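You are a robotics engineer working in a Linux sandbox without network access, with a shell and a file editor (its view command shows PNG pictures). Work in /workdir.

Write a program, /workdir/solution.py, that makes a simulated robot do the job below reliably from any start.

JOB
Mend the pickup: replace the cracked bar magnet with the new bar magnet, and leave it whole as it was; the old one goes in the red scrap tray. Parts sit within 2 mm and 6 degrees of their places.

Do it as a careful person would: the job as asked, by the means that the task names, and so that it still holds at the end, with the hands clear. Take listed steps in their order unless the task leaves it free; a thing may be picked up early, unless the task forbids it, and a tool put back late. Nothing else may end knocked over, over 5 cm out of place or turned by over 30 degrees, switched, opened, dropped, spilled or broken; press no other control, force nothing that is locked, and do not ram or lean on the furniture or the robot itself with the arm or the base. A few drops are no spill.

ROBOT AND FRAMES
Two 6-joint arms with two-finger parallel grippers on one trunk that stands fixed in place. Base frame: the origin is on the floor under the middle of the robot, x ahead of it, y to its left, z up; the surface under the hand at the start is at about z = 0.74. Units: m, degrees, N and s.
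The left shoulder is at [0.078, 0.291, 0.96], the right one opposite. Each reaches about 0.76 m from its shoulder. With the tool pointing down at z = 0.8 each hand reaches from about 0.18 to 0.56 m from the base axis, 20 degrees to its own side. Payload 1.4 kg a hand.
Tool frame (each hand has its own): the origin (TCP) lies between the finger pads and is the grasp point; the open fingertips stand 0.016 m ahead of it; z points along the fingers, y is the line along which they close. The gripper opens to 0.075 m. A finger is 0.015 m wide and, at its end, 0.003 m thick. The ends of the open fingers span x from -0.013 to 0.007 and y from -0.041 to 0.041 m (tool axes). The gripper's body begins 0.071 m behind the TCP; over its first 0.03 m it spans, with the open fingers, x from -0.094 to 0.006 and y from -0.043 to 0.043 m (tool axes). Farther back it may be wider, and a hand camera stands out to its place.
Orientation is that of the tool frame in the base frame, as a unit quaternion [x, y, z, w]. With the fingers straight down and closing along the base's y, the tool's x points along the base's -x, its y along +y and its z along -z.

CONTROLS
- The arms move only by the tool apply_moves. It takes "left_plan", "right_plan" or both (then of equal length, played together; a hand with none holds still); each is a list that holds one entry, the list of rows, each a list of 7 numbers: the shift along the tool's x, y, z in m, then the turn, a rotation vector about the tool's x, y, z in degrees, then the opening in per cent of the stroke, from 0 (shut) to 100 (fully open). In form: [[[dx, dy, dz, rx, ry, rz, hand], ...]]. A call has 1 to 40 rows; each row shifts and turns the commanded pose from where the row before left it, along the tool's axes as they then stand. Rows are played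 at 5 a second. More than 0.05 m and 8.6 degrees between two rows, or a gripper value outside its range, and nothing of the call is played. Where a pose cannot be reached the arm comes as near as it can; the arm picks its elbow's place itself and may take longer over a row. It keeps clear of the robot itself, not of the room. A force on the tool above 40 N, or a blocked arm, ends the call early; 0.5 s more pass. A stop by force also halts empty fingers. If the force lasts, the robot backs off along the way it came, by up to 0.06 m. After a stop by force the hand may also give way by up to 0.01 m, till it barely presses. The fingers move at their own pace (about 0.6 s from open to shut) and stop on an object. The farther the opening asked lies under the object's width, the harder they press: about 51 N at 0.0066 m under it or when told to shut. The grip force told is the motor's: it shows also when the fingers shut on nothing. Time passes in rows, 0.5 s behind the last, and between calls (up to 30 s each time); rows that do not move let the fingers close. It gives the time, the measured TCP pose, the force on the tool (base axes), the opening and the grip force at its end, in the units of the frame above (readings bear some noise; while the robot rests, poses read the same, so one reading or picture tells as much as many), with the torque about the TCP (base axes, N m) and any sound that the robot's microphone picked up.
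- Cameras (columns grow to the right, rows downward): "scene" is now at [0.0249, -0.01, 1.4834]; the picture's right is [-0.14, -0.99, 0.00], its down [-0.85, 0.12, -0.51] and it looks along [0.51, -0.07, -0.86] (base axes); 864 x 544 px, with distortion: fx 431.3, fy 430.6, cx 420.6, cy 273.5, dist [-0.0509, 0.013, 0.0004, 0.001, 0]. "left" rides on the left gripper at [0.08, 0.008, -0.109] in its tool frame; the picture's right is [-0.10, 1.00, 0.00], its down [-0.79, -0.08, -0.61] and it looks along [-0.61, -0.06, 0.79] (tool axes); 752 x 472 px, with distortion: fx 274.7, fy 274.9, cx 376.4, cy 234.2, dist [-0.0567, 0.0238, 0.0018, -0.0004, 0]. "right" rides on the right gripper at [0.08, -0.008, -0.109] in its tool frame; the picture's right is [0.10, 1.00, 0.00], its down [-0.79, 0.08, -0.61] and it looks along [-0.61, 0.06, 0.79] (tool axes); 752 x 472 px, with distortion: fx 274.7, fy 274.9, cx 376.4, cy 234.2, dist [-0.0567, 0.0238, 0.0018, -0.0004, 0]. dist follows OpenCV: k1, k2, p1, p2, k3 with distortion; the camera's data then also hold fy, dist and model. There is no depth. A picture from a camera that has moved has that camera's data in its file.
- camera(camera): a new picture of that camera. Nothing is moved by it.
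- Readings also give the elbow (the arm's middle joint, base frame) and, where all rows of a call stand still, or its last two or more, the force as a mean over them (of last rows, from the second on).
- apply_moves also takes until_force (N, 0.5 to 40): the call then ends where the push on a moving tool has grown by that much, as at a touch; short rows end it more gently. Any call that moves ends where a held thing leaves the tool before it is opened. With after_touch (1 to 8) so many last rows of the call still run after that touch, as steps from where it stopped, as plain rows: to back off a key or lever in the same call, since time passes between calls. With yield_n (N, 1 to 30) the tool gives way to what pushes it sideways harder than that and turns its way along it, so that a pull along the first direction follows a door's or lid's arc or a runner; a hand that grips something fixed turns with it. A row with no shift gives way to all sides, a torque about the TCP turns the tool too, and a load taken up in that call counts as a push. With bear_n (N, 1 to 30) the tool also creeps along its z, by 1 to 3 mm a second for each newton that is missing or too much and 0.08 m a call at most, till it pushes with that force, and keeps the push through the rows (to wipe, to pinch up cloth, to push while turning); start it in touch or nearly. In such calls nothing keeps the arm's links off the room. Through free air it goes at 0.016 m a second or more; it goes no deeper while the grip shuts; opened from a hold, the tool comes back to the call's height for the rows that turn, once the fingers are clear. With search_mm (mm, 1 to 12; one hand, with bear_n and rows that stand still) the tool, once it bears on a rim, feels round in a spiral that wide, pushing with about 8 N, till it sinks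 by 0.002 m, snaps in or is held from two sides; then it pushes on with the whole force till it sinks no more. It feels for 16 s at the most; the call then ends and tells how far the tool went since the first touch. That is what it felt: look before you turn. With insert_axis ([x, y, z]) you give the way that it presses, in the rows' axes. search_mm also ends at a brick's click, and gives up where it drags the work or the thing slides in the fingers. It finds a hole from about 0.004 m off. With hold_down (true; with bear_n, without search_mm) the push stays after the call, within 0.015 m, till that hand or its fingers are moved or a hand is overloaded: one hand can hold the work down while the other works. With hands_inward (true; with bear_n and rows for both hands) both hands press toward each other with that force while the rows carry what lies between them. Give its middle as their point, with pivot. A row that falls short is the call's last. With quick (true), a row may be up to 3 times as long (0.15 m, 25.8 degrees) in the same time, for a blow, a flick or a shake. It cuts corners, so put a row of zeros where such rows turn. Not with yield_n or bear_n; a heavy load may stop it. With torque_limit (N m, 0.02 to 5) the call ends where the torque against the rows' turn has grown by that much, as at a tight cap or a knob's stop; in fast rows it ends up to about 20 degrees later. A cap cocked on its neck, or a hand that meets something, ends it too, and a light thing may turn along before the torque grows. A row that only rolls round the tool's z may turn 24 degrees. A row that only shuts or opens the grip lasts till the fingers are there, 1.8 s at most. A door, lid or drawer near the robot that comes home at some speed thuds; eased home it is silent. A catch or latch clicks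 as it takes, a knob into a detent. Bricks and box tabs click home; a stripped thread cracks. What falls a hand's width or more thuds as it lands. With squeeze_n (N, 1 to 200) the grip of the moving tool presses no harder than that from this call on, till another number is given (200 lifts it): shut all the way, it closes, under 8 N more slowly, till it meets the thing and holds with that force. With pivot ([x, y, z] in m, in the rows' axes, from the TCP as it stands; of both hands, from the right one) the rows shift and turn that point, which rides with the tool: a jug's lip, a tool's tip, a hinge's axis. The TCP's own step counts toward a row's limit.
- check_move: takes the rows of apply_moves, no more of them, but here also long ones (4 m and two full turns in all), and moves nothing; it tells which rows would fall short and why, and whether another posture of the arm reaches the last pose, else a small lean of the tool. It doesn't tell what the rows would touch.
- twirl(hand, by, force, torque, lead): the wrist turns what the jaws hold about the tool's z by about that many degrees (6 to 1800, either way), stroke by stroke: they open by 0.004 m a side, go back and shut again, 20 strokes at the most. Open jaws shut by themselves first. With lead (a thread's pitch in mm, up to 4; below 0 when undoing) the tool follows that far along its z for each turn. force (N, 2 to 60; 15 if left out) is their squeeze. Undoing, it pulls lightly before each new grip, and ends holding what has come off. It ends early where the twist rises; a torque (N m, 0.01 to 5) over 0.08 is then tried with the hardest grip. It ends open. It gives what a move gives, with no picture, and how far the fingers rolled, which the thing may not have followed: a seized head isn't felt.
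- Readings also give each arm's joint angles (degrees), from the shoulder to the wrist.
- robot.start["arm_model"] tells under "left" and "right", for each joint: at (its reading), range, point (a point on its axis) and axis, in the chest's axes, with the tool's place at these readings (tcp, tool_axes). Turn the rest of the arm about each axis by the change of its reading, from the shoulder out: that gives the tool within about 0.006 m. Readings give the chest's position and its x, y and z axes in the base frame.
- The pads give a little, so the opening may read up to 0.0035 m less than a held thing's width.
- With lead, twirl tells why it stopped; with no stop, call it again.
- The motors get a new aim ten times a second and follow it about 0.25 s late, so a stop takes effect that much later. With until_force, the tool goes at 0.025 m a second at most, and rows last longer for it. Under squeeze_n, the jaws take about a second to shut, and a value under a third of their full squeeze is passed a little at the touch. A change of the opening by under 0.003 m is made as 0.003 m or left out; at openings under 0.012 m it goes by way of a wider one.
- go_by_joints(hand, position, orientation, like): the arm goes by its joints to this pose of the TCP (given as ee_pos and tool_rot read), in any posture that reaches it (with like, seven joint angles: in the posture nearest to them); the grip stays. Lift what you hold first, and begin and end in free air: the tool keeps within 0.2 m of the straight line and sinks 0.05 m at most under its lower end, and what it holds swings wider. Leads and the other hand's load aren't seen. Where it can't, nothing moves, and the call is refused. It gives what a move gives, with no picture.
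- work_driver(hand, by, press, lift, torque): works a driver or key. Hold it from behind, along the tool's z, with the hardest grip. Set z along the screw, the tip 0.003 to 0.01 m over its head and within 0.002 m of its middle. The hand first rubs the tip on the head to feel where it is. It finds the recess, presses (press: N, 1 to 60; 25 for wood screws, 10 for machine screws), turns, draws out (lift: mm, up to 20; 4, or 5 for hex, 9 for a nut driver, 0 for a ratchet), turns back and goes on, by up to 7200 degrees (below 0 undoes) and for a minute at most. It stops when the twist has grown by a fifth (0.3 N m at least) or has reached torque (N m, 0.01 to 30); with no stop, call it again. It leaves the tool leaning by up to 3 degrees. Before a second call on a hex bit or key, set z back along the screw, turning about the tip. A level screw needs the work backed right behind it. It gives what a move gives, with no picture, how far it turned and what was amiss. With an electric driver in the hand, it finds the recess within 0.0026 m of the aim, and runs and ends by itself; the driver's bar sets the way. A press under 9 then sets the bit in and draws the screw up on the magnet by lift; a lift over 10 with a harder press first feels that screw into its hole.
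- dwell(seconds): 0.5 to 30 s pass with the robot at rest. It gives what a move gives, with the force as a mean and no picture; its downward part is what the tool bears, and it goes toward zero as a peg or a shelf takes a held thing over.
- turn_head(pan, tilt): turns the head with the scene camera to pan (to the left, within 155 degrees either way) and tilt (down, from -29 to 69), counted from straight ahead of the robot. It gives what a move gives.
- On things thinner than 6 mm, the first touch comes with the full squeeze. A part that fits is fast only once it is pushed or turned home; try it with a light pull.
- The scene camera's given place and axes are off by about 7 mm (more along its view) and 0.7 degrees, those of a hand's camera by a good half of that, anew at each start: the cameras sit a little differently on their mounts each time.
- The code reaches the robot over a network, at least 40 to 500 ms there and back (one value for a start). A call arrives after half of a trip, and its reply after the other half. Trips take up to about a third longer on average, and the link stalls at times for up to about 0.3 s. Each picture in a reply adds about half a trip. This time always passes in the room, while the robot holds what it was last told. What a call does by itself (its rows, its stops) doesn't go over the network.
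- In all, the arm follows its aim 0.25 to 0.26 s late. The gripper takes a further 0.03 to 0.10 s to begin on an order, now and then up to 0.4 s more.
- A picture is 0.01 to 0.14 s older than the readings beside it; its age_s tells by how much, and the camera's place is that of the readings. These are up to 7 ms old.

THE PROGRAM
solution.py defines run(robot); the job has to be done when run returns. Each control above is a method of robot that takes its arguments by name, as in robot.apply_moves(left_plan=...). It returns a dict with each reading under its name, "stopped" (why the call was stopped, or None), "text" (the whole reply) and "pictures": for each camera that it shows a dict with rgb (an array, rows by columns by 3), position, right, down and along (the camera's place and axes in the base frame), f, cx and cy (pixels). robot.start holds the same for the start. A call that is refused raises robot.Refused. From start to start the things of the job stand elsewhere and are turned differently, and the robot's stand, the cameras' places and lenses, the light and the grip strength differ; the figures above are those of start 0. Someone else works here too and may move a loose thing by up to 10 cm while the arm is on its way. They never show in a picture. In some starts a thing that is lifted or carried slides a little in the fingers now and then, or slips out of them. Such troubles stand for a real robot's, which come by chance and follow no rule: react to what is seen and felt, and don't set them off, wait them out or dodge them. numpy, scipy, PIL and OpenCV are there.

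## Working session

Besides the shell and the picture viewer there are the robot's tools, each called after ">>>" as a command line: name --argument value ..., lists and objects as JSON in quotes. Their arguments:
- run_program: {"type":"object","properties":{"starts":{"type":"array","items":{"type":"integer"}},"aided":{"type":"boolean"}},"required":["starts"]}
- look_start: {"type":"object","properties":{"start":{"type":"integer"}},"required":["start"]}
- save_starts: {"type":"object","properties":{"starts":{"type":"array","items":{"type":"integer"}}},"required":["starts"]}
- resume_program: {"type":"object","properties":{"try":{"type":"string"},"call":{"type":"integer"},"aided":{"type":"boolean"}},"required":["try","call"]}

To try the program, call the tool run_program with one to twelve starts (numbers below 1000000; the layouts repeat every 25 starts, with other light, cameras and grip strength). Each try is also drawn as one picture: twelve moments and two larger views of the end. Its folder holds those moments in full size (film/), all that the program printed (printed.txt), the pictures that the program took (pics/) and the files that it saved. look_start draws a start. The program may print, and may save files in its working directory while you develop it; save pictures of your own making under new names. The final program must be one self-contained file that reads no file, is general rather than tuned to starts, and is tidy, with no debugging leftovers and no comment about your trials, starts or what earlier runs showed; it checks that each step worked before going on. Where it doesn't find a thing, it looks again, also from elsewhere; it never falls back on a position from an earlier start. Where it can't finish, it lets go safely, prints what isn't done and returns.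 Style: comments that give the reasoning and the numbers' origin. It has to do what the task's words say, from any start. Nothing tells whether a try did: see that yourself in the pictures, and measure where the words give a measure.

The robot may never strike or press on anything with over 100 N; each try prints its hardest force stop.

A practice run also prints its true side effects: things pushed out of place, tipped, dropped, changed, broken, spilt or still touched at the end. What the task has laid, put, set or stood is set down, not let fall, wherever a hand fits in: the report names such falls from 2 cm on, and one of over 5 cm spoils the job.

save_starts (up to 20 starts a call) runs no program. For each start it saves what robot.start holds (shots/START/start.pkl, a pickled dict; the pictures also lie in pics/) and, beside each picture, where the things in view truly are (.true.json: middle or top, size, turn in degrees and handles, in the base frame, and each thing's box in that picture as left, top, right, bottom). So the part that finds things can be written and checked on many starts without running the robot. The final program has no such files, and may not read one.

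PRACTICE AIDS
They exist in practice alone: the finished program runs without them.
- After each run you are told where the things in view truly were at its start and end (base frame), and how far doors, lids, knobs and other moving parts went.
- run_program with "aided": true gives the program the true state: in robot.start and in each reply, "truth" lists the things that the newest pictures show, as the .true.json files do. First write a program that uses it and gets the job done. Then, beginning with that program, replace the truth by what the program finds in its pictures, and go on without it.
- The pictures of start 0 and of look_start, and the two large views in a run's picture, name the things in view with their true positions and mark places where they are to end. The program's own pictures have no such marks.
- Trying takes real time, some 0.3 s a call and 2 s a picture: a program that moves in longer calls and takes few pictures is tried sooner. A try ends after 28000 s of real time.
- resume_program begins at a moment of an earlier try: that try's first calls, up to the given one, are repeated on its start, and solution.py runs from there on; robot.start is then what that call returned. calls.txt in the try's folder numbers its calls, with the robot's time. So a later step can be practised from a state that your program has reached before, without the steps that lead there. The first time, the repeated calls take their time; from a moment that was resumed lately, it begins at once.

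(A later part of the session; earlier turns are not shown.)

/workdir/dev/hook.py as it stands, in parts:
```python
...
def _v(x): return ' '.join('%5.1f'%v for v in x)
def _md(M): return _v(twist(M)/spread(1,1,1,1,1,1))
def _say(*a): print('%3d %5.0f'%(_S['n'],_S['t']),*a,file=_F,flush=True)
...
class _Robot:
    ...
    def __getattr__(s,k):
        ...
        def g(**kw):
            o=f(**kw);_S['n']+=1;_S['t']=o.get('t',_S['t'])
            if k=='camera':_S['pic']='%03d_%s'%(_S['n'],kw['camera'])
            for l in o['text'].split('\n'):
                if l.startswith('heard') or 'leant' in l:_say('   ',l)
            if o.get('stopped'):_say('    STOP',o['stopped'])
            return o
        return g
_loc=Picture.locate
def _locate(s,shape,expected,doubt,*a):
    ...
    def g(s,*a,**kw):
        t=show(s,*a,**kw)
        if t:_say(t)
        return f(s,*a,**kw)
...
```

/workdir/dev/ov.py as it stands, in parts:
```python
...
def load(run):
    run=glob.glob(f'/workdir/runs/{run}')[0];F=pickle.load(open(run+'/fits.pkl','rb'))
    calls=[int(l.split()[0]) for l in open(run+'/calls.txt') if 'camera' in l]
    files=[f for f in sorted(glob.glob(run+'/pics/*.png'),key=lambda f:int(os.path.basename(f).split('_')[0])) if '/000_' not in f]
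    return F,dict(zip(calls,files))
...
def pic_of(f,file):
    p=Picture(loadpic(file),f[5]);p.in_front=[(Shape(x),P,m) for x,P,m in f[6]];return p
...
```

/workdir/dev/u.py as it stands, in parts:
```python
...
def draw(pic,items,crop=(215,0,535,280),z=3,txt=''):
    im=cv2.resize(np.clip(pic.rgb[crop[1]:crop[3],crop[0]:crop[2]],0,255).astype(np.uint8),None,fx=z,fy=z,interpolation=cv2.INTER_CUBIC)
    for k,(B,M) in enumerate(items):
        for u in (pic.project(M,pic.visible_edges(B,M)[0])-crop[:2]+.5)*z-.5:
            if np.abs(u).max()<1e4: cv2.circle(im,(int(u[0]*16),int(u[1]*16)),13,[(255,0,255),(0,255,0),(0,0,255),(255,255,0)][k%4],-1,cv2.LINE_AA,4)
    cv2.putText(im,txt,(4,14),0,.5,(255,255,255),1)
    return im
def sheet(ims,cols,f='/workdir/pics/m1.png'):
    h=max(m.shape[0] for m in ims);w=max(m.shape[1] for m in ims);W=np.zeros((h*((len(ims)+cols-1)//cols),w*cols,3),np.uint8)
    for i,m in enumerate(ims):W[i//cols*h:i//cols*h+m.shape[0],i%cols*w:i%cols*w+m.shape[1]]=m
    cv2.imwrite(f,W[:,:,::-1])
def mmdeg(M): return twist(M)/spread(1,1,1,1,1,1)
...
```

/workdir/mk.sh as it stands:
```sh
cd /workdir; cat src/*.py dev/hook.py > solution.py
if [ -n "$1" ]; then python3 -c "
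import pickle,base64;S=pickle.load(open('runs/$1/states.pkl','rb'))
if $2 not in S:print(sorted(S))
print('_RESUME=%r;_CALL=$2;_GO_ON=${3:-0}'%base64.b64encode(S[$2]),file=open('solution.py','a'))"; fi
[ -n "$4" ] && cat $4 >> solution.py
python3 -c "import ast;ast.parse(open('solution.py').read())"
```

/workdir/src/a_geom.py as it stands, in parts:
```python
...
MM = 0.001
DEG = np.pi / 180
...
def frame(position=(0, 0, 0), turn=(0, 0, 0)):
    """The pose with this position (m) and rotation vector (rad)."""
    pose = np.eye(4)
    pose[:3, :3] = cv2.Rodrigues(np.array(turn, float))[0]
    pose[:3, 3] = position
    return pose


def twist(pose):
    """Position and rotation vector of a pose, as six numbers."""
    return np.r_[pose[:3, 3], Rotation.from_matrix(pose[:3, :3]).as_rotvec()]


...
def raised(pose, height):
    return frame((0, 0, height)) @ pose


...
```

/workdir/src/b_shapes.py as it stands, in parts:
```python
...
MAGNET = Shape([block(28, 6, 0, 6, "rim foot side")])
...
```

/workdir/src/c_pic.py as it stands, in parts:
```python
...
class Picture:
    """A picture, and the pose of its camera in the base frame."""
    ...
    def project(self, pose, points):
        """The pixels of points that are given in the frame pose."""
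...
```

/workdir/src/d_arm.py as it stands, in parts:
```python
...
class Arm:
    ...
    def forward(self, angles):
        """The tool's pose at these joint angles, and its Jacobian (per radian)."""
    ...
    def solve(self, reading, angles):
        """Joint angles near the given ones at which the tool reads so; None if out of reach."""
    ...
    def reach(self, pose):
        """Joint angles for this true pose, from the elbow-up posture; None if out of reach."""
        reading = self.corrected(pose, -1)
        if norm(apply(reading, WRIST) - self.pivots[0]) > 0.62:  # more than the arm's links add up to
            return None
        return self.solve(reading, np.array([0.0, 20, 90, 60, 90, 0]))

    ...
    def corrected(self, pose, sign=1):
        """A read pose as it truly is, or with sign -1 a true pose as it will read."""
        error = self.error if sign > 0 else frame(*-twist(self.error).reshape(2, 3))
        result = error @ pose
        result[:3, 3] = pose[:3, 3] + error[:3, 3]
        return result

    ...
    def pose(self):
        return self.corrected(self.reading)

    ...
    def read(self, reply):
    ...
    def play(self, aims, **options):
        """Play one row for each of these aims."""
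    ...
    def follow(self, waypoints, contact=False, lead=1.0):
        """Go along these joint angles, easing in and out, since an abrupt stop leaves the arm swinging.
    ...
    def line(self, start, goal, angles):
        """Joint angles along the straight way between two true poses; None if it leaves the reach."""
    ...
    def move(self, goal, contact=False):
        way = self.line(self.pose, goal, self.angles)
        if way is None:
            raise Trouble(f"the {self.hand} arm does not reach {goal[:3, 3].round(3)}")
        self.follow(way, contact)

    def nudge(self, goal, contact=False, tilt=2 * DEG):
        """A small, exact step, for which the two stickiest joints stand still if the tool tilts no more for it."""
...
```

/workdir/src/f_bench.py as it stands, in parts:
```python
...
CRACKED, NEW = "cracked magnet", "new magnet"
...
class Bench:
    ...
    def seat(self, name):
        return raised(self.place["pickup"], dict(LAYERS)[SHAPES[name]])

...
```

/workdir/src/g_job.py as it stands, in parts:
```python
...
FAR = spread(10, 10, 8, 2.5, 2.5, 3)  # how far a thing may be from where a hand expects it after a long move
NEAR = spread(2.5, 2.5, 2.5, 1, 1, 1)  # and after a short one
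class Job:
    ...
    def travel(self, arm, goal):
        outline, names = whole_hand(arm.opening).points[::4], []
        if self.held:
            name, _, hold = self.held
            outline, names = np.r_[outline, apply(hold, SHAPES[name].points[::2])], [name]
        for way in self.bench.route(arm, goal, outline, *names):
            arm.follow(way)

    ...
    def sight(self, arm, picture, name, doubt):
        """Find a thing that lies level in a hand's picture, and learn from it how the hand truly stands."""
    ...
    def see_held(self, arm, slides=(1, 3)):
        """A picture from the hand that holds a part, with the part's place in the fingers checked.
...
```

```bash
cd /workdir; python3 -c "
import json;d=json.load(open('shots/2/pics/000_left.true.json'));print({k:v for k,v in d.items() if k!='things'});[print(t) for t in d['things']]" | cut -c1-330; cat dev/d8.py; cat dev/p1.py
```

```text
{'time_s': 0.0}
{'name': 'new bar magnet', 'centre': [0.452, 0.205, 0.743], 'size': [0.056, 0.012, 0.006], 'yaw': -75.0, 'tilt': 0, 'foot_top_z': [0.74, 0.746], 'box': [380, 205, 415, 221]}
{'name': 'wound bobbin', 'centre': [0.545, 0.13, 0.782], 'size': [0.08, 0.029, 0.012], 'yaw': -90.0, 'tilt': 0, 'foot_top_z': [0.776, 0.788], 'box': [337, 275, 369, 277]}
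{'name': 'pickup cover', 'centre': [0.545, 0.13, 0.779], 'size': [0.087, 0.036, 0.022], 'yaw': -90.0, 'tilt': 0, 'foot_top_z': [0.768, 0.79], 'box': [327, 259, 379, 284]}
{'name': 'red scrap tray', 'top': [0.555, -0.16, 0.744], 'size': [0.124, 0.084], 'yaw': -90.0}
{'name': 'magnet rest', 'centre': [0.475, -0.04, 0.744], 'size': [0.05, 0.032, 0.008], 'yaw': -90.0, 'tilt': 0, 'foot_top_z': [0.74, 0.748], 'box': [233, 219, 269, 238]}
{'name': 'red scrap tray', 'centre': [0.555, -0.16, 0.752], 'size': [0.13, 0.09, 0.024], 'yaw': -90.0, 'tilt': 0, 'foot_top_z': [0.74, 0.764], 'box': [150, 245, 237, 290]}
exec(open('/workdir/dev/u.py').read())
ims=[]
for s in S10:
    L=pickle.load(open(f'runs/010_start{s}/log.pkl','rb'));t0=time.time()
    e=[e for e in L if e[0]=='pic'][0];p=Picture(e[3]);T=truth(s);V=Survey(p);it=[];o=''
    lo=p.locate
    def spy(*a):
        r=lo(*a);Q.append(r[1]);return r
    p.locate=spy
    for n,sh,m in(('pickup cover',PICKUP[3],V.other&~V.red),('pickup leaflet',LEAFLET,V.other),('red scrap tray',TRAY,V.red),('magnet rest',REST,V.pale),('c',COVER,V.pale),('b',BOBBIN,V.dark),('new bar magnet',MAGNET,V.dark),('m',MAGNET,V.dark)):
        Q=[];M=V.find(sh,m);o+=' |%s %s'%(n.split()[-1][:4],','.join('%d'%(100*q) for q in Q))
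        if M is None:continue
        it.append((sh,M))
        if n not in T:o+=' FALSE';continue
        if sh is LEAFLET:M=M@frame((0,.0765,0))
        o+=' (%d %d %.0f)'%(*(1000*(M[:2,3]-T[n]['centre'][:2])),(heading(M)/DEG-T[n]['yaw']+90)%180-90)
    print(s,o,'%.1fs'%(time.time()-t0))
    p.rgb=p.rgb*.6+100*np.dstack([V.red|V.pale,V.pale,V.dark])+30*V.top[...,None]
    if s in(1,7,11,19,22,24):ims.append(draw(p,it,(30,20,830,520),1))
sheet(ims,2)
# offline planning for all layouts
exec(open('/workdir/dev/u.py').read())
class Rb: pass
r=Rb();r.start=pickle.load(open('shots/0/start.pkl','rb'))
arms=[Arm(r,'left'),Arm(r,'right')];B=Bench(arms)
N={'pickup cover':'pickup','pickup leaflet':'leaflet','red scrap tray':'tray','magnet rest':'rest','new bar magnet':NEW}
for s in map(int,sys.argv[1:]) if sys.argv[1:] else range(25):
    T=truth(s);B.seated=[CRACKED,'bobbin','cover'];B.place={N[n]:flat(*t['centre'][:2],t['yaw']*DEG) for n,t in T.items() if n in N}
    if 'leaflet' in B.place:B.place['leaflet']=B.place['leaflet']@frame((0,-.0765,0))
    B.place['sill']=B.place['pickup']
    for n in B.seated:B.place[n]=B.seat(n)
    c=np.indices(Survey.SIZE).reshape(2,-1).T*Survey.CELL+Survey.ORIGIN;q=apply(inv(B.place['pickup']),np.c_[c,0*c[:,0]])
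    B.room=np.minimum(np.minimum(q[:,1]+.19,.3-q[:,1]),.5-np.abs(q[:,0]-.1)).reshape(Survey.SIZE).clip(0)
    J=Job.__new__(Job);J.bench=B;o='';t0=time.time()
    for k in range(12):
        st=J.next_step()
        if not st:break
        g,G=B.plan(*st);n=st[0]
        o+=' |%s %s%d%s e%.0f+%.0f'%(n[:3],g.arm.hand[0],round(g.lean/DEG),'E'*g.by_ends,B.effort(n,g,B.place[n]),B.effort(n,g,G))
        if n in B.seated:B.seated.remove(n)
        B.place[n]=G
        if B.over_pickup(G):B.seated.append(n)
        elif not B.in_tray(G):o+=' (%.2f,%.2f,%d)'%(*G[:2,3],round(heading(G)/DEG))
    print(s,o,'%.0fs'%(time.time()-t0),flush=True)
```

```bash
cd /workdir; python3 - <<'E'
s=open('dev/hook.py').read()
s=s.replace("""            for l in o['text'].split""","""            if k=='camera' and o.get('truth'):
                T=o['truth'];T=T['things'] if isinstance(T,dict) else T
                _S['truth']={t['name']:t for t in T if 'centre' in t}
            for l in o['text'].split""")
s=s.replace("_loc=Picture.locate","""def _true(name):
    t=_S.get('truth',{}).get({NEW:'new bar magnet',CRACKED:'cracked bar magnet','bobbin':'wound bobbin','cover':'pickup cover'}[name])
    if not t:return ''
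    return 'TRUE %.1f %.1f z %.1f yaw %.1f tilt %.1f'%(*np.multiply(t['centre'],1000)-(0,0,740),t['yaw'],t['tilt'])
_loc=Picture.locate""")
open('dev/hook.py','w').write(s)
E
cat > dev/t5.py <<'E'

def _rub(arm,seat,pts,n):
    C=arm.forward(arm.aim)[0];aims=[];a=arm.aim;p0=np.zeros(4)
    for p,k in zip(pts,n):
        for s in np.arange(1,k+1)/k:
            p1=p0+(np.array(p)-p0)*s;P=frame(turn=(0,0,p1[3]*DEG))@C;P[:3,3]=C[:3,3]+seat[:3,:3]@p1[:3]*MM
            a=arm.solve(P,a);aims.append(a)
        p0=np.array(p,float)
    arm.play(aims)
def _t(J,seat):
    name,grasp,hold=J.held;arm=grasp.arm;bench=J.bench;_S['quiet']=1
    def look(d=NEAR):
        p=arm.look();p.in_front.append((grasp.shape,arm.pose@J.held[2],1.5*MM));J.sight(arm,p,'pickup',d)
    def show(t):
        look();_say(t,_md(inv(seat)@arm.pose@J.held[2]),_true(name),'F',_v(arm.reply['left_wrist_force']))
    J.travel(arm,raised(seat,.04)@inv(hold))
    for off in ((0,0),(2.5,0),(-2.5,1.5),(0,-2),(2,2)):
        J.see_held(arm);_S['quiet']=1;look(FAR);show('hover')
        G=lambda:seat@frame((off[0]*MM,off[1]*MM,0))@inv(J.held[2])
        arm.move(raised(G(),.02));look()
        for k in range(2):
            arm.nudge(raised(G(),.012));look()
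        show('over %s'%(off,))
        arm.nudge(raised(G(),-.004),contact=True);show('down')
        _rub(arm,seat,[(4,0,0,0),(-4,0,0,0),(0,0,0,0),(0,0,0,0)],(3,6,3,1));show('along')
        _rub(arm,seat,[(0,3,0,0),(0,-3,0,0),(0,0,0,0),(0,0,0,0)],(3,6,3,1));show('across')
        arm.move(raised(arm.pose,.04))
Job.insert=_t
E
sh mk.sh 021_start2 139 0 dev/t5.py
```

```text
(no output)
```

>>> resume_program --try "021_start2" --call 139 --aided true

```text
start 2: the program ran to its end; ended at 390 s after 87 calls; force stops 0; side effects: soap magnet is still touched; picture: runs/030_start2/film.png
truly, at the start (base frame, m): new bar magnet middle [0.452, 0.205, 0.743], turned -75.0 degrees; wound bobbin middle [0.545, 0.13, 0.782], turned -90.0 degrees; pickup cover middle [0.545, 0.13, 0.779], turned -90.0 degrees; red scrap tray top [0.555, -0.16, 0.744], turned -90.0 degrees; magnet rest middle [0.475, -0.04, 0.744], turned -90.0 degrees; red scrap tray middle [0.555, -0.16, 0.752], turned -90.0 degrees
truly, at the end (base frame, m): new bar magnet middle [0.548, 0.128, 0.814], turned -90.0 degrees; wound bobbin middle [0.415, 0.312, 0.746], turned -89.0 degrees; pickup cover middle [0.496, 0.291, 0.751], turned -90.0 degrees; cracked bar magnet middle [0.558, -0.161, 0.747], turned 0.0 degrees; red scrap tray top [0.555, -0.16, 0.744], turned -90.0 degrees; magnet rest middle [0.475, -0.04, 0.744], turned -90.0 degrees; pickup leaflet middle [0.72, 0.269, 0.873], turned -83.0 degrees; red scrap tray middle [0.555, -0.16, 0.752], turned -90.0 degrees
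```

```bash
cd /workdir; grep -v 'move \|nudge ' $(ls -d runs/* | tail -1)/log.txt | cut -c1-170
```

```text
139     0   travel left err -10.7  10.3  -6.9   2.3   3.7   4.4
144   281 hover  -3.8   0.9  44.6  -0.0  -0.1   1.1 TRUE 546.0 132.0 z 75.0 yaw -89.0 tilt 2.0 F  -3.3   1.7  -1.0
151   290 over (0, 0)   0.8  -0.5   9.6  -0.1   0.4  -0.2 TRUE 544.0 127.0 z 41.0 yaw -90.0 tilt 2.0 F   0.2  -0.2   0.7
153   292 down   1.5   1.4   6.1   0.5   0.2  -0.2 TRUE 546.0 127.0 z 37.0 yaw -90.0 tilt 4.0 F   2.0  -0.1   6.5
155   296 along   1.5   1.3   6.0   0.9   0.0  -0.1 TRUE 546.0 127.0 z 37.0 yaw -90.0 tilt 5.0 F   0.6   0.6   5.1
157   300 across   1.5   1.1   6.0   1.2  -0.1  -0.1 TRUE 546.0 127.0 z 37.0 yaw -90.0 tilt 5.0 F  -4.0   1.3   3.4
159   302       SLID  -0.2   0.0   0.5  -0.0  -1.6   0.0 0.93
161   302 hover   1.8   2.4  43.4   1.8  -2.4  -0.0 TRUE 547.0 126.0 z 74.0 yaw -90.0 tilt 5.0 F   1.1  -0.4  -1.7
168   311 over (2.5, 0)   2.5   0.9  10.7   0.3   0.2  -0.0 TRUE 546.0 125.0 z 41.0 yaw -90.0 tilt 3.0 F  -0.1  -0.3   0.7
170   314 down   2.5   1.4   6.5   0.9   0.1  -0.0 TRUE 546.0 125.0 z 37.0 yaw -90.0 tilt 5.0 F   1.6  -0.9   4.6
172   318 along   2.5   1.3   6.4   1.3   0.0   0.2 TRUE 546.0 125.0 z 37.0 yaw -90.0 tilt 5.0 F  -0.9   1.3   3.5
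174   321 across   2.5   1.3   6.4   1.3   0.1   0.3 TRUE 546.0 125.0 z 37.0 yaw -90.0 tilt 5.0 F  -1.9   1.1   4.6
176   324       SLID  -0.2   0.0   0.4  -0.0  -1.7  -0.0 0.94
178   324 hover   2.8   1.8  45.1   1.6  -2.1   0.2 TRUE 547.0 125.0 z 75.0 yaw -90.0 tilt 5.0 F  -0.7  -0.1  -1.0
185   333 over (-2.5, 1.5)  -1.7   0.3  11.9   0.3   0.1  -0.1 TRUE 545.0 130.0 z 42.0 yaw -90.0 tilt 3.0 F  -0.6   0.2   0.5
187   336 down  -1.7   0.9   2.7   1.3  -0.1  -0.2 TRUE 546.0 129.0 z 33.0 yaw -90.0 tilt 1.0 F   1.3  -0.7   6.3
189   340 along  -1.7   0.9   2.8   1.6  -0.2  -0.2 TRUE 546.0 129.0 z 33.0 yaw -90.0 tilt 2.0 F  -0.4  -0.5   4.7
191   343 across  -1.7   0.9   2.9   1.7  -0.2  -0.2 TRUE 546.0 129.0 z 33.0 yaw -90.0 tilt 2.0 F  -3.7   0.6   3.4
193   346       SLID   0.3  -0.0  -0.3   0.0   1.4   0.1 0.91
195   346 hover  -1.6   1.9  36.2   2.4   0.9  -0.1 TRUE 547.0 130.0 z 67.0 yaw -90.0 tilt 2.0 F  -0.6  -0.6  -0.8
202   355 over (0, -2)  -0.7  -3.5   7.8  -0.1   0.5  -0.0 TRUE 541.0 129.0 z 38.0 yaw -90.0 tilt 2.0 F   1.8  -0.7   0.5
204   357 down  -1.4  -2.5   5.4   0.5   0.7   0.2 TRUE 542.0 129.0 z 36.0 yaw -90.0 tilt 1.0 F   2.4  -1.4   4.6
206   361 along  -1.4  -2.2   5.4   0.8   0.6   0.3 TRUE 542.0 129.0 z 36.0 yaw -90.0 tilt 1.0 F  -0.8   0.8   4.0
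208   365 across  -1.4  -1.9   5.4   1.1   0.5   0.4 TRUE 543.0 129.0 z 36.0 yaw -90.0 tilt 0.0 F  -3.5   0.7   2.8
210   368       SLID   0.3  -0.0  -0.3   0.0   1.4   0.1 0.84
212   368 hover  -0.6  -0.1  44.8   2.0   1.2   0.5 TRUE 545.0 129.0 z 75.0 yaw -89.0 tilt 1.0 F   0.7  -0.2  -0.4
219   376 over (2, 2)   1.5   3.6  13.1   0.0   0.4  -0.1 TRUE 548.0 127.0 z 44.0 yaw -90.0 tilt 2.0 F  -0.7  -0.6   0.0
221   379 down   1.1   2.8   6.4   0.5   0.3  -0.0 TRUE 548.0 127.0 z 38.0 yaw -90.0 tilt 4.0 F   3.1  -1.9   6.1
223   383 along   1.0   3.0   6.5   0.7   0.2   0.0 TRUE 548.0 127.0 z 38.0 yaw -90.0 tilt 4.0 F   0.1   0.4   4.9
225   387 across   1.0   3.3   6.5   1.1   0.1   0.1 TRUE 548.0 127.0 z 38.0 yaw -90.0 tilt 4.0 F  -4.6   0.5   3.1
226   390 END cpu 15
```

```bash
cd /workdir; python3 - <<'E'
s=open('dev/t5.py').read()
s=s[:s.index("    for off in")]+'''    J.held=name,grasp,hold@frame((1.9*MM,0,-1.7*MM),(0,-1.5*DEG,0))
    for off,depth,d in (((3,0),-4,(-2,0)),((-3,0),1,(2,0)),((0,2.5),-6,(0,-2)),((0,-2.5),-6,(0,2))):
        look(FAR)
        G=lambda:seat@frame((off[0]*MM,off[1]*MM,0))@inv(J.held[2])
        arm.move(raised(G(),.02));look()
        for k in range(2):
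            arm.nudge(raised(G(),.011));look()
        arm.nudge(raised(G(),depth*MM),contact=True);show('down %s'%(off,));R=arm.reading
        for k in range(7):
            _rub(arm,seat,[(*d,0,0)]*2,(2,1));show('  '+_v(seat[:3,:3].T@(arm.reading-R)[:3,3]/MM)+' |')
        arm.move(raised(arm.pose,.03))
Job.insert=_t
'''
open('dev/t6.py','w').write(s)
E
sh mk.sh 021_start2 139 0 dev/t6.py
```

```text
(no output)
```

>>> resume_program --try "021_start2" --call 139 --aided true

```text
start 2: the program ran to its end; ended at 378 s after 98 calls; force stops 0; side effects: soap magnet is still touched; picture: runs/031_start2/film.png
truly, at the start (base frame, m): new bar magnet middle [0.452, 0.205, 0.743], turned -75.0 degrees; wound bobbin middle [0.545, 0.13, 0.782], turned -90.0 degrees; pickup cover middle [0.545, 0.13, 0.779], turned -90.0 degrees; red scrap tray top [0.555, -0.16, 0.744], turned -90.0 degrees; magnet rest middle [0.475, -0.04, 0.744], turned -90.0 degrees; red scrap tray middle [0.555, -0.16, 0.752], turned -90.0 degrees
truly, at the end (base frame, m): new bar magnet middle [0.548, 0.128, 0.805], turned -89.0 degrees; wound bobbin middle [0.415, 0.312, 0.746], turned -89.0 degrees; pickup cover middle [0.496, 0.291, 0.751], turned -90.0 degrees; cracked bar magnet middle [0.558, -0.161, 0.747], turned 0.0 degrees; red scrap tray top [0.555, -0.16, 0.744], turned -90.0 degrees; magnet rest middle [0.475, -0.04, 0.744], turned -90.0 degrees; pickup leaflet middle [0.72, 0.269, 0.873], turned -83.0 degrees; red scrap tray middle [0.555, -0.16, 0.752], turned -90.0 degrees
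```

```bash
cd /workdir; grep -v 'move \|nudge ' $(ls -d runs/* | tail -1)/log.txt | cut -c10-170 | sed 's/\.0 / /g;s/  */ /g'
```

```text
 travel left err -10.7 10.3 -6.9 2.3 3.7 4.4
 down (3, 0) 4.2 1.5 4.5 0.3 0 -0.1 TRUE 546 126 z 38 yaw -90 tilt 4 F 2.7 -0.3 4.5
 -1 0.2 0.1 | 4.1 1.6 4.4 0.7 -0.1 -0.1 TRUE 546 126 z 38 yaw -90 tilt 4 F 3.1 -0.3 4.5
 -1.8 0.4 -0.1 | 4.1 1.6 4.3 0.7 -0.2 -0.1 TRUE 546 126 z 38 yaw -90 tilt 4 F 2.7 -1.3 4.5
 -2.3 0.5 -0.1 | 4 1.5 4.3 0.7 -0.2 -0.1 TRUE 546 126 z 38 yaw -90 tilt 4 F 2.1 -2.1 3.8
 -2.4 0.9 0.1 | 3.9 1.5 4.3 0.8 -0.2 -0.1 TRUE 546 126 z 37 yaw -90 tilt 4 F 2.9 -1.7 4.7
 -2.9 0.8 0.1 | 3.8 1.4 4.3 0.9 -0.3 -0.1 TRUE 546 126 z 37 yaw -90 tilt 5 F 2.3 -2 4.6
 -3.7 0.4 -0.2 | 3.4 1.2 4.1 1 -0.4 -0.1 TRUE 546 127 z 37 yaw -90 tilt 5 F 2.4 -1.7 4.2
 -4.2 0.4 -0.3 | 3.2 1.1 4.1 0.9 -0.5 -0.1 TRUE 546 127 z 37 yaw -90 tilt 5 F 0.5 -0.9 3.1
 down (-3, 0) -4.5 1.6 8.3 1.3 0.3 0.3 TRUE 546 135 z 42 yaw -90 tilt 4 F -2 0 2.7
 0.3 0.1 0.2 | -4.5 1.6 8.4 1.3 0.2 0.3 TRUE 546 135 z 42 yaw -90 tilt 4 F 2.7 -0.4 0.7
 0.5 -0.3 0.2 | -4.4 1.7 8.4 1.3 0.2 0.3 TRUE 546 134 z 42 yaw -90 tilt 4 F -2.1 -0.5 -0.2
 2.2 -0.2 1 | -2.5 1.9 9.1 1.4 0.1 0.1 TRUE 547 133 z 42 yaw -90 tilt 4 F -2.2 1.1 -0.4
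 6.4 3 5 | 1.7 5.7 13.1 2.2 -0.3 0.1 TRUE 550 128 z 46 yaw -90 tilt 5 F -3.6 0.8 0.3
 9.3 3.9 6.4 | 4.4 6.5 14.3 2.4 -0.5 0 TRUE 551 126 z 48 yaw -90 tilt 5 F -2.6 1.6 -0.4
 10.8 3.9 5.7 | 6.1 6.7 14.1 2.5 -0.6 0 TRUE 551 124 z 47 yaw -90 tilt 5 F -4.2 1.7 0.0
 14.1 4 6 | 9.3 6.7 13.9 2.5 -0.7 0 TRUE 551 121 z 47 yaw -90 tilt 5 F -3.5 1.6 -0.2
 down (0, 2.5) -0.5 3.5 2.9 1.1 0.4 -0.1 TRUE 548 130 z 36 yaw -90 tilt 2 F 2.9 -1 5.5
 0.3 -0.2 0.1 | -0.5 3.6 2.9 1.3 0.3 -0.1 TRUE 548 130 z 36 yaw -90 tilt 2 F 3.7 -1.3 5.0
 0.3 -0.5 0.2 | -0.6 3.6 2.9 1.8 0.1 -0.1 TRUE 548 130 z 36 yaw -90 tilt 3 F 3.5 -1.7 4.6
 0.6 -0.6 0.3 | -0.6 3.5 2.9 2.1 0 -0.1 TRUE 548 131 z 36 yaw -90 tilt 3 F 3.4 -0.9 3.9
 1.1 -1.1 0.4 | -0.6 3.5 2.9 2.6 -0.1 -0.1 TRUE 548 131 z 36 yaw -90 tilt 4 F 2.8 -0.6 4.4
 1.1 -1.5 0.4 | -0.7 3.4 2.9 2.8 -0.2 -0.1 TRUE 548 131 z 36 yaw -90 tilt 4 F 1.5 -0.6 5.0
 1.6 -1.7 0.7 | -0.7 3.3 2.9 3.2 -0.3 -0.1 TRUE 548 131 z 36 yaw -90 tilt 4 F 2.4 -1.2 4.1
 1.7 -2.1 0.9 | -0.8 3.2 2.9 3.6 -0.4 -0.1 TRUE 548 131 z 36 yaw -90 tilt 5 F 4.2 -1.6 3.8
 down (0, -2.5) -0.7 -2.8 3.2 1 0.4 0.2 TRUE 542 131 z 36 yaw -90 tilt 2 F 2.5 -0.3 6.3
 0 -0.1 0 | -0.6 -2.8 3.2 1 0.4 0.2 TRUE 542 131 z 36 yaw -90 tilt 2 F 1.3 0.1 4.7
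 -0.1 -0.2 -0.2 | -0.5 -2.7 3.1 0.9 0.5 0.2 TRUE 542 130 z 36 yaw -90 tilt 1 F -3.5 1.2 2.8
 -0 1 0 | -0.1 -1.7 3.1 0.7 0.5 0.3 TRUE 543 130 z 36 yaw -90 tilt 1 F -3.6 1.2 2.1
 0.2 2.6 -3.1 | 0.4 -0.2 0.2 0.5 0.6 0.2 TRUE 545 129 z 33 yaw -90 tilt 1 F -4 1.6 1.2
 -0.1 3 -3.3 | 0.4 -0 0.1 0.2 0.7 0.2 TRUE 545 129 z 33 yaw -90 tilt 1 F -5 1.6 1.9
 0.1 3.5 -3 | 0.5 0.2 0.1 -0 0.8 0.2 TRUE 545 129 z 33 yaw -90 tilt 1 F -5.6 2.7 1.4
 -0.4 4 -3 | 0.5 0.4 0.1 -0.3 0.8 0.2 TRUE 545 129 z 33 yaw -90 tilt 0 F -4.7 1.1 2.3
 END cpu 13
```

```bash
cd /workdir; cat > dev/t7.py <<'E'

def _t(J,seat):
    name,grasp,hold=J.held;arm=grasp.arm;bench=J.bench
    J.travel(arm,raised(seat,.09)@inv(hold));V=lambda x:' '.join('%4.1f'%v for v in x)
    Jc=arm.forward(arm.aim)[1];tan=Jc[3:,1];rad=np.cross(tan,(0,0,1));B=np.array([rad,tan,(0,0,1)])
    def step(d,w=0):
        Jc=arm.forward(arm.aim)[1];Jv=B@Jc[:3];s=np.zeros(6)
        s[1:4]=np.linalg.pinv(Jv[[0,2]][:,1:4])@np.array(d)*MM/DEG
        return s
    for k in range(2):arm.play([arm.aim+step((0,-12))*t for t in (.2,.5,.8,1,1)])
    _say('lag',V(arm.aim-arm.angles),'rad',step((1,0)).round(2),'z',step((0,-1)).round(2))
    for nm,ds in (('down',[(0,-1)]*10),('radial',[(.5,-.3)]*6+[(-.5,-.3)]*10+[(.5,-.3)]*6),('down3',[(0,-3)]*4)):
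        P=arm.reading;p=[];c=np.zeros(2);q=arm.aim-arm.angles
        for d in ds:
            a=arm.aim+step(d);arm.play([a,a]);c+=d
            p.append([*(B@(arm.reading-P)[:3,3]/MM)[[0,2]]-c,*(q-arm.aim+arm.angles)[1:4]])
        p=np.array(p);_say(nm)
        for j,n in enumerate('rz123'):_say(n,V(p[:,j]))
Job.insert=_t
E
sh mk.sh 021_start2 139 0 dev/t7.py
```

```text
(no output)
```

>>> resume_program --try "021_start2" --call 139

```text
start 2: the program ran to its end; ended at 321 s after 39 calls; force stops 0; side effects: soap magnet is still touched; picture: runs/032_start2/film.png
truly, at the start (base frame, m): new bar magnet middle [0.452, 0.205, 0.743], turned -75.0 degrees; wound bobbin middle [0.545, 0.13, 0.782], turned -90.0 degrees; pickup cover middle [0.545, 0.13, 0.779], turned -90.0 degrees; red scrap tray top [0.555, -0.16, 0.744], turned -90.0 degrees; magnet rest middle [0.475, -0.04, 0.744], turned -90.0 degrees; red scrap tray middle [0.555, -0.16, 0.752], turned -90.0 degrees
truly, at the end (base frame, m): new bar magnet middle [0.54, 0.13, 0.812], turned -89.0 degrees; wound bobbin middle [0.415, 0.312, 0.746], turned -89.0 degrees; pickup cover middle [0.496, 0.291, 0.751], turned -90.0 degrees; cracked bar magnet middle [0.558, -0.161, 0.747], turned 0.0 degrees; red scrap tray top [0.555, -0.16, 0.744], turned -90.0 degrees; magnet rest middle [0.475, -0.04, 0.744], turned -90.0 degrees; pickup leaflet middle [0.72, 0.269, 0.873], turned -83.0 degrees; red scrap tray middle [0.555, -0.16, 0.752], turned -90.0 degrees
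```

```bash
cd /workdir; grep -v 'move \|nudge ' $(ls -d runs/* | tail -1)/log.txt | cut -c10-170
```

```text
   travel left err -10.7  10.3  -6.9   2.3   3.7   4.4
 lag  0.1  1.3 -1.2  0.7 -0.5 -0.4 rad [ 0.    0.05 -0.09 -0.17  0.    0.  ] z [ 0.    0.11  0.01 -0.06  0.    0.  ]
 down
 r -1.6 -1.5 -1.2 -1.6  0.1  0.5  0.7  0.5 -0.7 -0.7
 z -3.0 -1.9 -1.9 -3.0 -1.1  0.1  0.9  0.7 -0.4 -0.7
 1  0.2  0.1  0.1 -0.0  0.3  0.2  0.2  0.6  0.4  0.1
 2  0.4  0.2  0.2  0.7 -0.4 -0.4 -0.6 -1.3 -0.8 -0.1
 3  0.0  0.1  0.1 -0.3  0.2  0.2  0.3  0.8  0.7  0.2
 radial
 r -0.3  0.1  1.5  0.4 -0.1  1.2  1.9 -0.6 -0.2  0.3  0.5 -1.1  1.2  1.8  0.5  1.1  0.6  0.9  0.6  2.3  1.4  0.7
 z  0.1 -0.4  0.2 -2.8 -2.4 -0.3  0.0 -3.8 -3.6 -3.3 -3.2 -6.4 -0.4 -0.1 -3.3 -3.3 -3.0 -0.6 -0.4 -0.2 -1.9 -1.8
 1 -0.2  0.2  0.6  0.7  0.7  0.5  0.5  0.5  0.9  0.8  0.7  0.9  1.0  0.6  0.8  0.9  1.1  0.7  0.7  1.3  1.6  1.4
 2  0.4 -0.4 -1.3 -0.8 -0.8 -0.8 -1.0 -0.2 -0.8 -0.9 -0.6 -0.3 -1.8 -1.2 -0.9 -1.0 -1.4 -1.2 -1.3 -2.5 -2.7 -2.3
 3 -0.2  0.2  0.5  0.3  0.5  0.3  0.3  0.1  0.5  0.4  0.2  0.1  1.0  0.5  0.4  0.3  0.7  0.6  0.8  1.2  1.5  1.4
 down3
 r -0.5 -0.4 -2.5 -2.2
 z -0.7 -1.2 -4.2 -1.3
 1 -0.1 -0.5 -0.7 -0.9
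 2  0.4  1.2  2.3  2.0
 3 -0.2 -0.8 -1.3 -1.0
 END cpu 5
```

```bash
cd /workdir; cat > dev/r1.py <<'E'
exec(open('/workdir/dev/ov.py').read().split("if __name__")[0])
F,files=load('021_start2');ims=[]
for c in (139,):
    f=[f for f in F if f[0] and int(f[0].split('_')[0])==c and f[1]=='magnet'][-1]
    p=pic_of(f,files[c]);A=f[3];B=A@frame((1.9*MM,0,-1.7*MM),(0,-1.7*DEG,0))
    print(mmdeg(inv(B)@p.pose))
    for cr in ((335,160,395,215),(340,222,400,277)):
        p.rgb=255*(p.rgb/255)**.6 if cr[0]==335 else p.rgb
        im=draw(p,[],cr,12)
        for M,col in((A,(255,0,255)),(B,(0,255,0))):
            lo,hi,_=MAGNET.pieces[0];U=(p.project(M,np.r_[lo,hi])-cr[:2]+.5)*12-.5
            for i,j in[(0,1),(1,2),(2,3),(3,0),(4,5),(5,6),(6,7),(7,4),(0,4),(1,5),(2,6),(3,7)]:cv2.line(im,tuple(U[i].astype(int)),tuple(U[j].astype(int)),col,1,cv2.LINE_AA)
        ims.append(im)
sheet(ims,2)
E
python3 dev/r1.py
```

```text
[-106.15  11.16 106.04 102.27  92.97  43.13]
```

View /workdir/pics/m1.png

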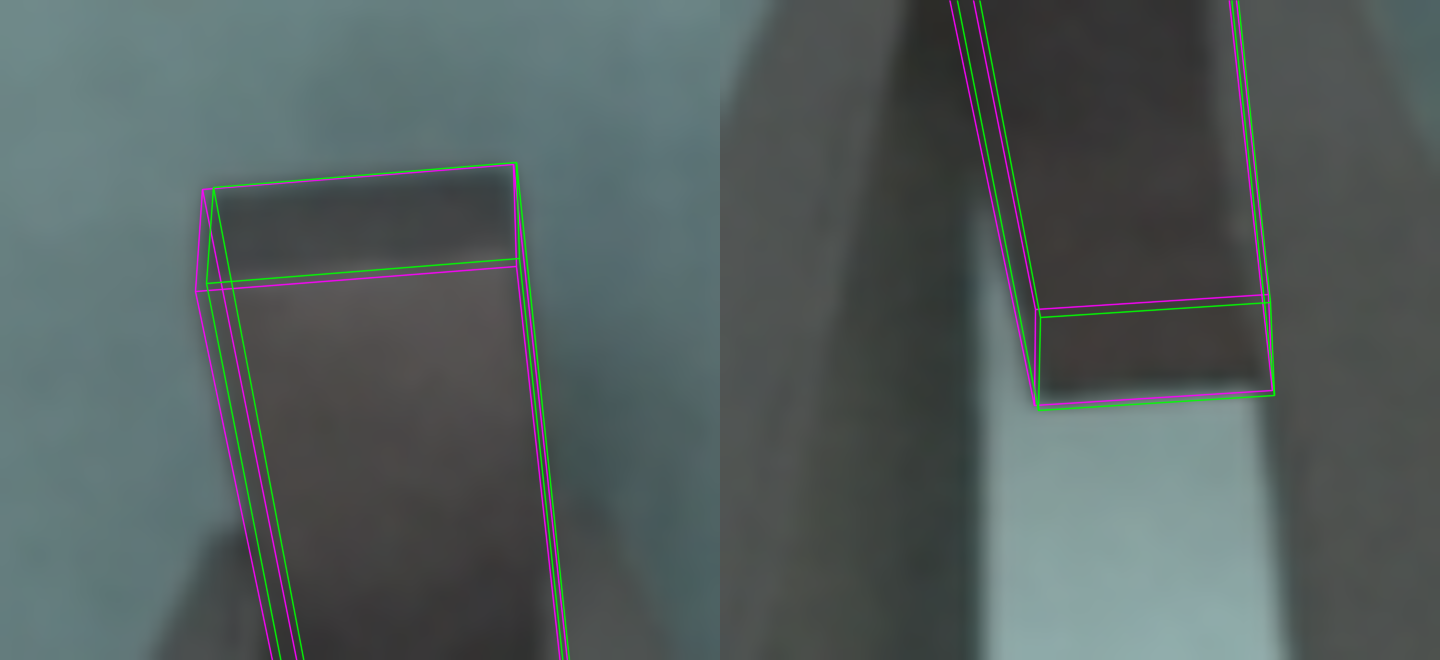

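```bash
cd /workdir; cat > dev/t8.py <<'E'

def _t(J,seat):
    name,grasp,hold=J.held;arm=grasp.arm;bench=J.bench;_S['quiet']=1;V=lambda x:' '.join('%4.1f'%v for v in x)
    def look(d=NEAR):
        p=arm.look();p.in_front.append((grasp.shape,arm.pose@J.held[2],1.5*MM));J.sight(arm,p,'pickup',d)
    J.travel(arm,raised(seat,.06)@inv(hold));look(FAR);G=raised(seat,.025)@inv(hold);rng=np.random.default_rng(0)
    Jc=arm.forward(arm.reach(G))[1];tan=Jc[3:,1];rad=np.cross(tan,(0,0,1));B=np.array([rad,tan,(0,0,1)]);arc=Jc[:3,1]/Jc[2,1];_say('arc',B@arc)
    def miss():
        d=(arm.pose-G)[:3,3];return np.r_[(B@(d-arc*d[2]))[:2],d[2]]/MM
    def glide(h,lead):
        P=frame(G[:3,3]+arc*h-arm.pose[:3,3])@arm.reading
        arm.follow([arm.solve(P,arm.angles)],lead=lead)
    for lead in (np.array([1,1e-6,1e-6,1e-6,1,1]),np.array([2,1e-6,1e-6,1e-6,1e-6,1e-6])):
        R=[]
        for k in range(6):
            arm.move(frame(arc*.024+np.r_[rng.uniform(-2,2,2),0]*MM)@G);look();r=[miss()]
            for h in (14,7,0):
                glide(h*MM,lead);look();r.append(miss())
            R.append(r)
        R=np.array(R)
        for j,n in enumerate('rtz'):_say(n,' | '.join(V(R[:,k,j]) for k in range(4)))
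Job.insert=_t
E
sh mk.sh 021_start2 139 0 dev/t8.py
```

```text
(no output)
```

>>> resume_program --try "021_start2" --call 139

```text
start 2: the program ran to its end; ended at 407 s after 98 calls; force stops 0; side effects: soap magnet is still touched; picture: runs/033_start2/film.png
truly, at the start (base frame, m): new bar magnet middle [0.452, 0.205, 0.743], turned -75.0 degrees; wound bobbin middle [0.545, 0.13, 0.782], turned -90.0 degrees; pickup cover middle [0.545, 0.13, 0.779], turned -90.0 degrees; red scrap tray top [0.555, -0.16, 0.744], turned -90.0 degrees; magnet rest middle [0.475, -0.04, 0.744], turned -90.0 degrees; red scrap tray middle [0.555, -0.16, 0.752], turned -90.0 degrees
truly, at the end (base frame, m): new bar magnet middle [0.546, 0.128, 0.798], turned -90.0 degrees; wound bobbin middle [0.415, 0.312, 0.746], turned -89.0 degrees; pickup cover middle [0.496, 0.291, 0.751], turned -90.0 degrees; cracked bar magnet middle [0.558, -0.161, 0.747], turned 0.0 degrees; red scrap tray top [0.555, -0.16, 0.744], turned -90.0 degrees; magnet rest middle [0.475, -0.04, 0.744], turned -90.0 degrees; pickup leaflet middle [0.72, 0.269, 0.873], turned -83.0 degrees; red scrap tray middle [0.555, -0.16, 0.752], turned -90.0 degrees
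```

```bash
cd /workdir; grep -v 'move \|nudge ' $(ls -d runs/* | tail -1)/log.txt | cut -c10-170
```

```text
   travel left err -10.7  10.3  -6.9   2.3   3.7   4.4
 arc [ 2.98035876e-01 -1.31052759e-17  1.00000000e+00]
 r  1.2  1.1  1.2  1.3  2.0  2.5 | -1.5 -1.5 -1.2 -2.5 -1.3 -0.5 |  2.0 -1.4  2.4  1.9  1.5  2.9 | -0.7  1.8 -1.5 -2.2 -1.4 -2.5
 t -0.9 -1.4  1.5  1.4  0.3 -0.5 | -1.0 -1.5  1.3  0.8  0.2 -0.7 | -0.9 -1.4  1.3  0.8  0.1 -0.6 | -1.0 -0.3  1.2  0.0  0.0 -0.7
 z 24.2 29.6 34.6 27.3 24.3 23.0 | -1.8  7.8 -1.1 -2.7 -1.9  1.3 | 21.9  7.9 15.6 22.4 16.2 12.9 | -13.8  6.7 -8.2 -14.2 -8.2 -6.0
 r  3.2  2.2  4.0  0.6 -0.5  1.1 | -1.2 -0.3 -1.4 -1.8 -1.6 -0.7 |  2.0  2.6  1.6  2.1  0.8 -0.6 | -1.4 -2.4 -0.8 -1.5  0.8  0.7
 t -0.7  0.4  1.0  0.0 -0.5  0.1 | -0.9  0.2  0.7 -0.2 -0.6  0.0 | -0.7  0.3  0.7 -0.3 -0.6  0.1 | -0.7  0.3  0.2 -0.3 -0.6  0.1
 z 24.2 25.6 22.5 25.4 24.6 20.7 | -0.5 -2.4 -0.3  1.8  6.1  5.4 | 13.2 12.6 18.3 15.7  5.7  5.8 | -6.4 -3.7 -10.3 -11.0 -1.6  2.0
 END cpu 14
```

```bash
cd /workdir; cat > dev/t9.py <<'E'

def _t(J,seat):
    name,grasp,hold=J.held;arm=grasp.arm;bench=J.bench;V=lambda x:' '.join('%4.1f'%v for v in x)
    J.travel(arm,raised(seat,.09)@inv(hold))
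    Jc=arm.forward(arm.aim)[1];tan=Jc[3:,1];rad=np.cross(tan,(0,0,1));B=np.array([rad,tan,(0,0,1)]);_say(V(arm.angles))
    for nm,d,n,hold in (('arc',(-3,0,-10),5,2),('arc slow',(-3,0,-10),20,2),('arc 1row',(-3,0,-10),1,4),('vert',(0,0,-10),5,2),('shoulder',None,5,2),('elbow',None,5,2),('wrist',None,5,2)):
        o=[]
        for sg in (1,1,1,-1,-1,-1,1,-1):
            a0=arm.aim
            a1=arm.solve(frame(sg*np.array(d)@B*MM)@arm.forward(a0)[0],a0) if d else a0+sg*np.eye(6)[['shoulder','elbow','wrist'].index(nm)+1]*1.5
            arm.play([a0+(a1-a0)*(1-np.cos(np.pi*(k+1)/n))/2 for k in range(n)]+[a1]*hold);o.append(V((arm.aim-arm.angles)[1:4]))
        _say(nm,V((a0-a1)[1:4]));_say('   ',' |'.join(o))
Job.insert=_t
E
sh mk.sh 021_start2 139 0 dev/t9.py
```

```text
(no output)
```

>>> resume_program --try "021_start2" --call 139

```text
start 2: the program ran to its end; ended at 416 s after 57 calls; force stops 0; side effects: soap magnet is still touched; picture: runs/034_start2/film.png
truly, at the start (base frame, m): new bar magnet middle [0.452, 0.205, 0.743], turned -75.0 degrees; wound bobbin middle [0.545, 0.13, 0.782], turned -90.0 degrees; pickup cover middle [0.545, 0.13, 0.779], turned -90.0 degrees; red scrap tray top [0.555, -0.16, 0.744], turned -90.0 degrees; magnet rest middle [0.475, -0.04, 0.744], turned -90.0 degrees; red scrap tray middle [0.555, -0.16, 0.752], turned -90.0 degrees
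truly, at the end (base frame, m): new bar magnet middle [0.54, 0.13, 0.859], turned -90.0 degrees; wound bobbin middle [0.415, 0.312, 0.746], turned -89.0 degrees; pickup cover middle [0.496, 0.291, 0.751], turned -90.0 degrees; cracked bar magnet middle [0.558, -0.161, 0.747], turned 0.0 degrees; red scrap tray top [0.555, -0.16, 0.744], turned -90.0 degrees; pickup leaflet middle [0.72, 0.269, 0.873], turned -83.0 degrees; magnet rest middle [0.475, -0.04, 0.744], turned -90.0 degrees; red scrap tray middle [0.555, -0.16, 0.752], turned -90.0 degrees
```

```bash
cd /workdir; grep -v 'move \|nudge ' $(ls -d runs/* | tail -1)/log.txt | cut -c10-170
```

```text
   travel left err -10.7  10.3  -6.9   2.3   3.7   4.4
 19.4 59.7 36.4 76.3 76.6 -73.3
 arc -2.0  6.2 -4.1
     -0.7 -0.8  0.1 |-0.8 -0.5 -0.0 |-0.6 -0.7 -0.0 | 0.7 -2.2  1.5 | 1.8 -2.4  1.6 | 2.0 -2.9  1.9 |-0.6 -0.7  0.2 | 1.8 -2.3  1.6
 arc slow -2.0  6.2 -4.1
     -0.3 -1.5  0.6 |-0.4 -1.4  0.6 |-0.7 -1.1  0.5 | 0.8 -2.3  1.7 | 1.4 -1.9  1.4 | 2.0 -2.6  1.8 |-0.4 -1.2  0.3 | 2.0 -2.9  1.9
 arc 1row -2.0  6.2 -4.1
     -0.9 -0.8 -0.0 |-0.5 -0.7 -0.0 |-0.8 -0.4 -0.0 | 0.6 -1.4  1.1 | 1.2 -0.8  0.8 | 1.4 -2.0  1.3 |-1.0 -0.0 -0.4 | 1.9 -1.9  1.2
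 vert -0.6  3.4 -2.8
     -0.5 -0.6 -0.1 |-0.7 -0.6  0.0 |-0.5 -1.0  0.3 |-0.1 -1.9  1.4 | 0.8 -2.6  1.8 | 1.7 -2.2  1.8 | 0.2 -0.7  0.1 | 1.4 -3.0  1.7
 shoulder  1.5  0.0  0.0
      1.8 -2.0  1.0 | 1.5 -1.7  0.8 | 1.7 -2.3  1.5 | 0.3 -1.9  1.3 |-0.3 -1.7  0.9 |-0.4 -1.2  0.7 | 1.0 -1.0  0.6 |-0.7 -0.1  0.1
 elbow  0.0  1.5  0.0
     -0.6 -0.6  0.4 |-0.1 -1.6  0.6 | 0.0 -0.3  0.1 | 0.1  0.1  0.1 | 0.2 -0.5 -0.1 |-0.2 -1.0  0.3 | 0.4 -0.7  0.3 | 0.4 -0.7  0.3
 wrist  0.0  0.0  1.5
      0.5 -2.0  1.2 | 0.6 -2.3  1.7 | 0.5 -2.4  1.5 | 0.8 -1.1  0.1 | 0.5 -1.6  0.6 | 0.7 -2.3  1.4 | 0.6 -1.6  1.2 | 0.5 -1.4  0.6
 END cpu 5
```

```bash
cd /workdir; python3 - <<'E'
s=open('dev/t8.py').read()
s=s[:s.index("    Jc=arm.forward")]+'''    D=np.array([0,0,1,-.6,0,0]);E=np.eye(6)
    def target():
        q=arm.angles.copy();g=arm.corrected(G,-1)
        for _ in range(4):
            P,Jc=arm.forward(q);k=[0,2,3,5];m=np.r_[(g-P)[:3,3],twist(g@inv(P))[5]]
            q[k]+=np.linalg.solve(Jc[[0,1,2,5]][:,k],m)/DEG
        return q
    def miss():
        d=target()-arm.angles;Jc=arm.forward(arm.angles)[1];tan=Jc[3:,1];rad=np.cross(tan,(0,0,1));v=Jc@(d-d[2]*D)*DEG
        return np.r_[-v[:3]@rad/MM,-v[:3]@tan/MM,d[2],-v[5]/DEG]
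    for stages in ([(4,.3),(2.5,.05),(1.3,0),(0,0)],[(3,.1),(1.3,0),(0,0)]):
        R=[]
        for k in range(6):
            arm.follow([arm.reach(frame(np.r_[rng.uniform(-2,2,2),0]*MM)@G)-6.5*D-.9*E[0]]);look();r=[miss()]
            for s,b in stages:
                arm.follow([target()-s*D-b*E[0]],lead=np.array([1e-6]*5+[1]));look();r.append(miss())
            R.append(r)
        R=np.array(R)
        for j,n in enumerate('rtsy'):_say(n,' | '.join(V(R[:,k,j]) for k in range(len(r))))
        _say('tilt',V(twist(arm.pose@inv(G))[3:]/DEG))
Job.insert=_t
'''
open('dev/t10.py','w').write(s)
E
sh mk.sh 021_start2 139 0 dev/t10.py
```

```text
(no output)
```

>>> resume_program --try "021_start2" --call 139

```text
start 2: the program ran to its end; ended at 417 s after 110 calls; force stops 0; side effects: soap magnet is still touched; picture: runs/035_start2/film.png
truly, at the start (base frame, m): new bar magnet middle [0.452, 0.205, 0.743], turned -75.0 degrees; wound bobbin middle [0.545, 0.13, 0.782], turned -90.0 degrees; pickup cover middle [0.545, 0.13, 0.779], turned -90.0 degrees; red scrap tray top [0.555, -0.16, 0.744], turned -90.0 degrees; magnet rest middle [0.475, -0.04, 0.744], turned -90.0 degrees; red scrap tray middle [0.555, -0.16, 0.752], turned -90.0 degrees
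truly, at the end (base frame, m): new bar magnet middle [0.544, 0.131, 0.791], turned -89.0 degrees; wound bobbin middle [0.415, 0.312, 0.746], turned -89.0 degrees; pickup cover middle [0.496, 0.291, 0.751], turned -90.0 degrees; cracked bar magnet middle [0.558, -0.161, 0.747], turned 0.0 degrees; red scrap tray top [0.555, -0.16, 0.744], turned -90.0 degrees; magnet rest middle [0.475, -0.04, 0.744], turned -90.0 degrees; pickup leaflet middle [0.72, 0.269, 0.873], turned -83.0 degrees; red scrap tray middle [0.555, -0.16, 0.752], turned -90.0 degrees
```

```bash
cd /workdir; grep -v 'move \|nudge ' $(ls -d runs/* | tail -1)/log.txt | cut -c10-190
```

```text
   travel left err -10.7  10.3  -6.9   2.3   3.7   4.4
 r -0.6 -2.4 -2.2 -1.6 -2.4  3.5 |  1.1 -0.3  0.5  1.2  0.6 -0.3 |  0.4 -0.7  0.8 -0.2  0.6  0.4 |  0.0  1.1 -0.6  0.2  0.2  0.4 | -0.2  0.2  0.2  0.5  0.6  0.4
 t  4.5 -0.1  5.4  2.5  4.6  0.9 |  4.4  2.7  5.3  2.5  4.5  1.6 |  1.6  2.8  4.9  2.4  4.5  1.7 | -0.4  2.7  0.4  2.2  1.5  1.5 | -0.5  2.5  0.1  2.1  1.2  1.5
 s  5.6  9.2  9.3  8.4  9.0  5.0 |  3.5  3.8  2.1  3.5  2.2  2.6 |  2.2  3.6  2.1  1.7  2.3  3.6 |  0.3  0.8  2.1  1.0  1.3 -0.2 |  0.3  0.5 -0.5  0.0  0.4 -0.2
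 y  0.5  0.3  0.5 -0.0  0.5  0.8 |  0.4  0.4  0.6  0.1  0.5  0.1 |  0.1  0.4  0.6  0.2  0.3  0.1 | -0.1 -0.1  0.0  0.4  0.1  0.2 |  0.0  0.3  0.0  0.2  0.1  0.2
 tilt  0.2  1.4  0.2
 r  0.4  2.6  0.9  1.3 -2.9  2.6 | -2.2 -0.5 -1.0  1.4 -0.3 -0.4 |  0.9 -0.2 -0.8 -0.2  0.5  0.4 | -0.5  0.7 -1.0 -0.4 -0.9  0.2
 t  3.5  2.4  3.6  2.1  2.8  3.0 |  4.2  2.5  3.6  2.0  3.0  3.4 |  4.1  2.5  3.2  1.9  3.1  3.2 |  1.8  2.3  1.8  1.9  1.5  2.2
 s  8.0  6.2  9.0  5.7  9.1  6.1 |  4.6  1.8  4.4  3.0  2.0  2.1 |  1.5  1.8  1.1  0.0  1.9  0.8 |  0.1 -0.5 -0.3  0.3  0.0 -1.0
 y  0.7  0.4  0.5  0.2  0.7  0.4 |  0.4  0.3  0.3  0.2  0.1  0.2 |  0.3  0.2  0.5  0.0  0.4  0.2 |  0.1  0.2  0.3  0.2  0.2  0.5
 tilt  0.7  1.2  0.5
 END cpu 15
```

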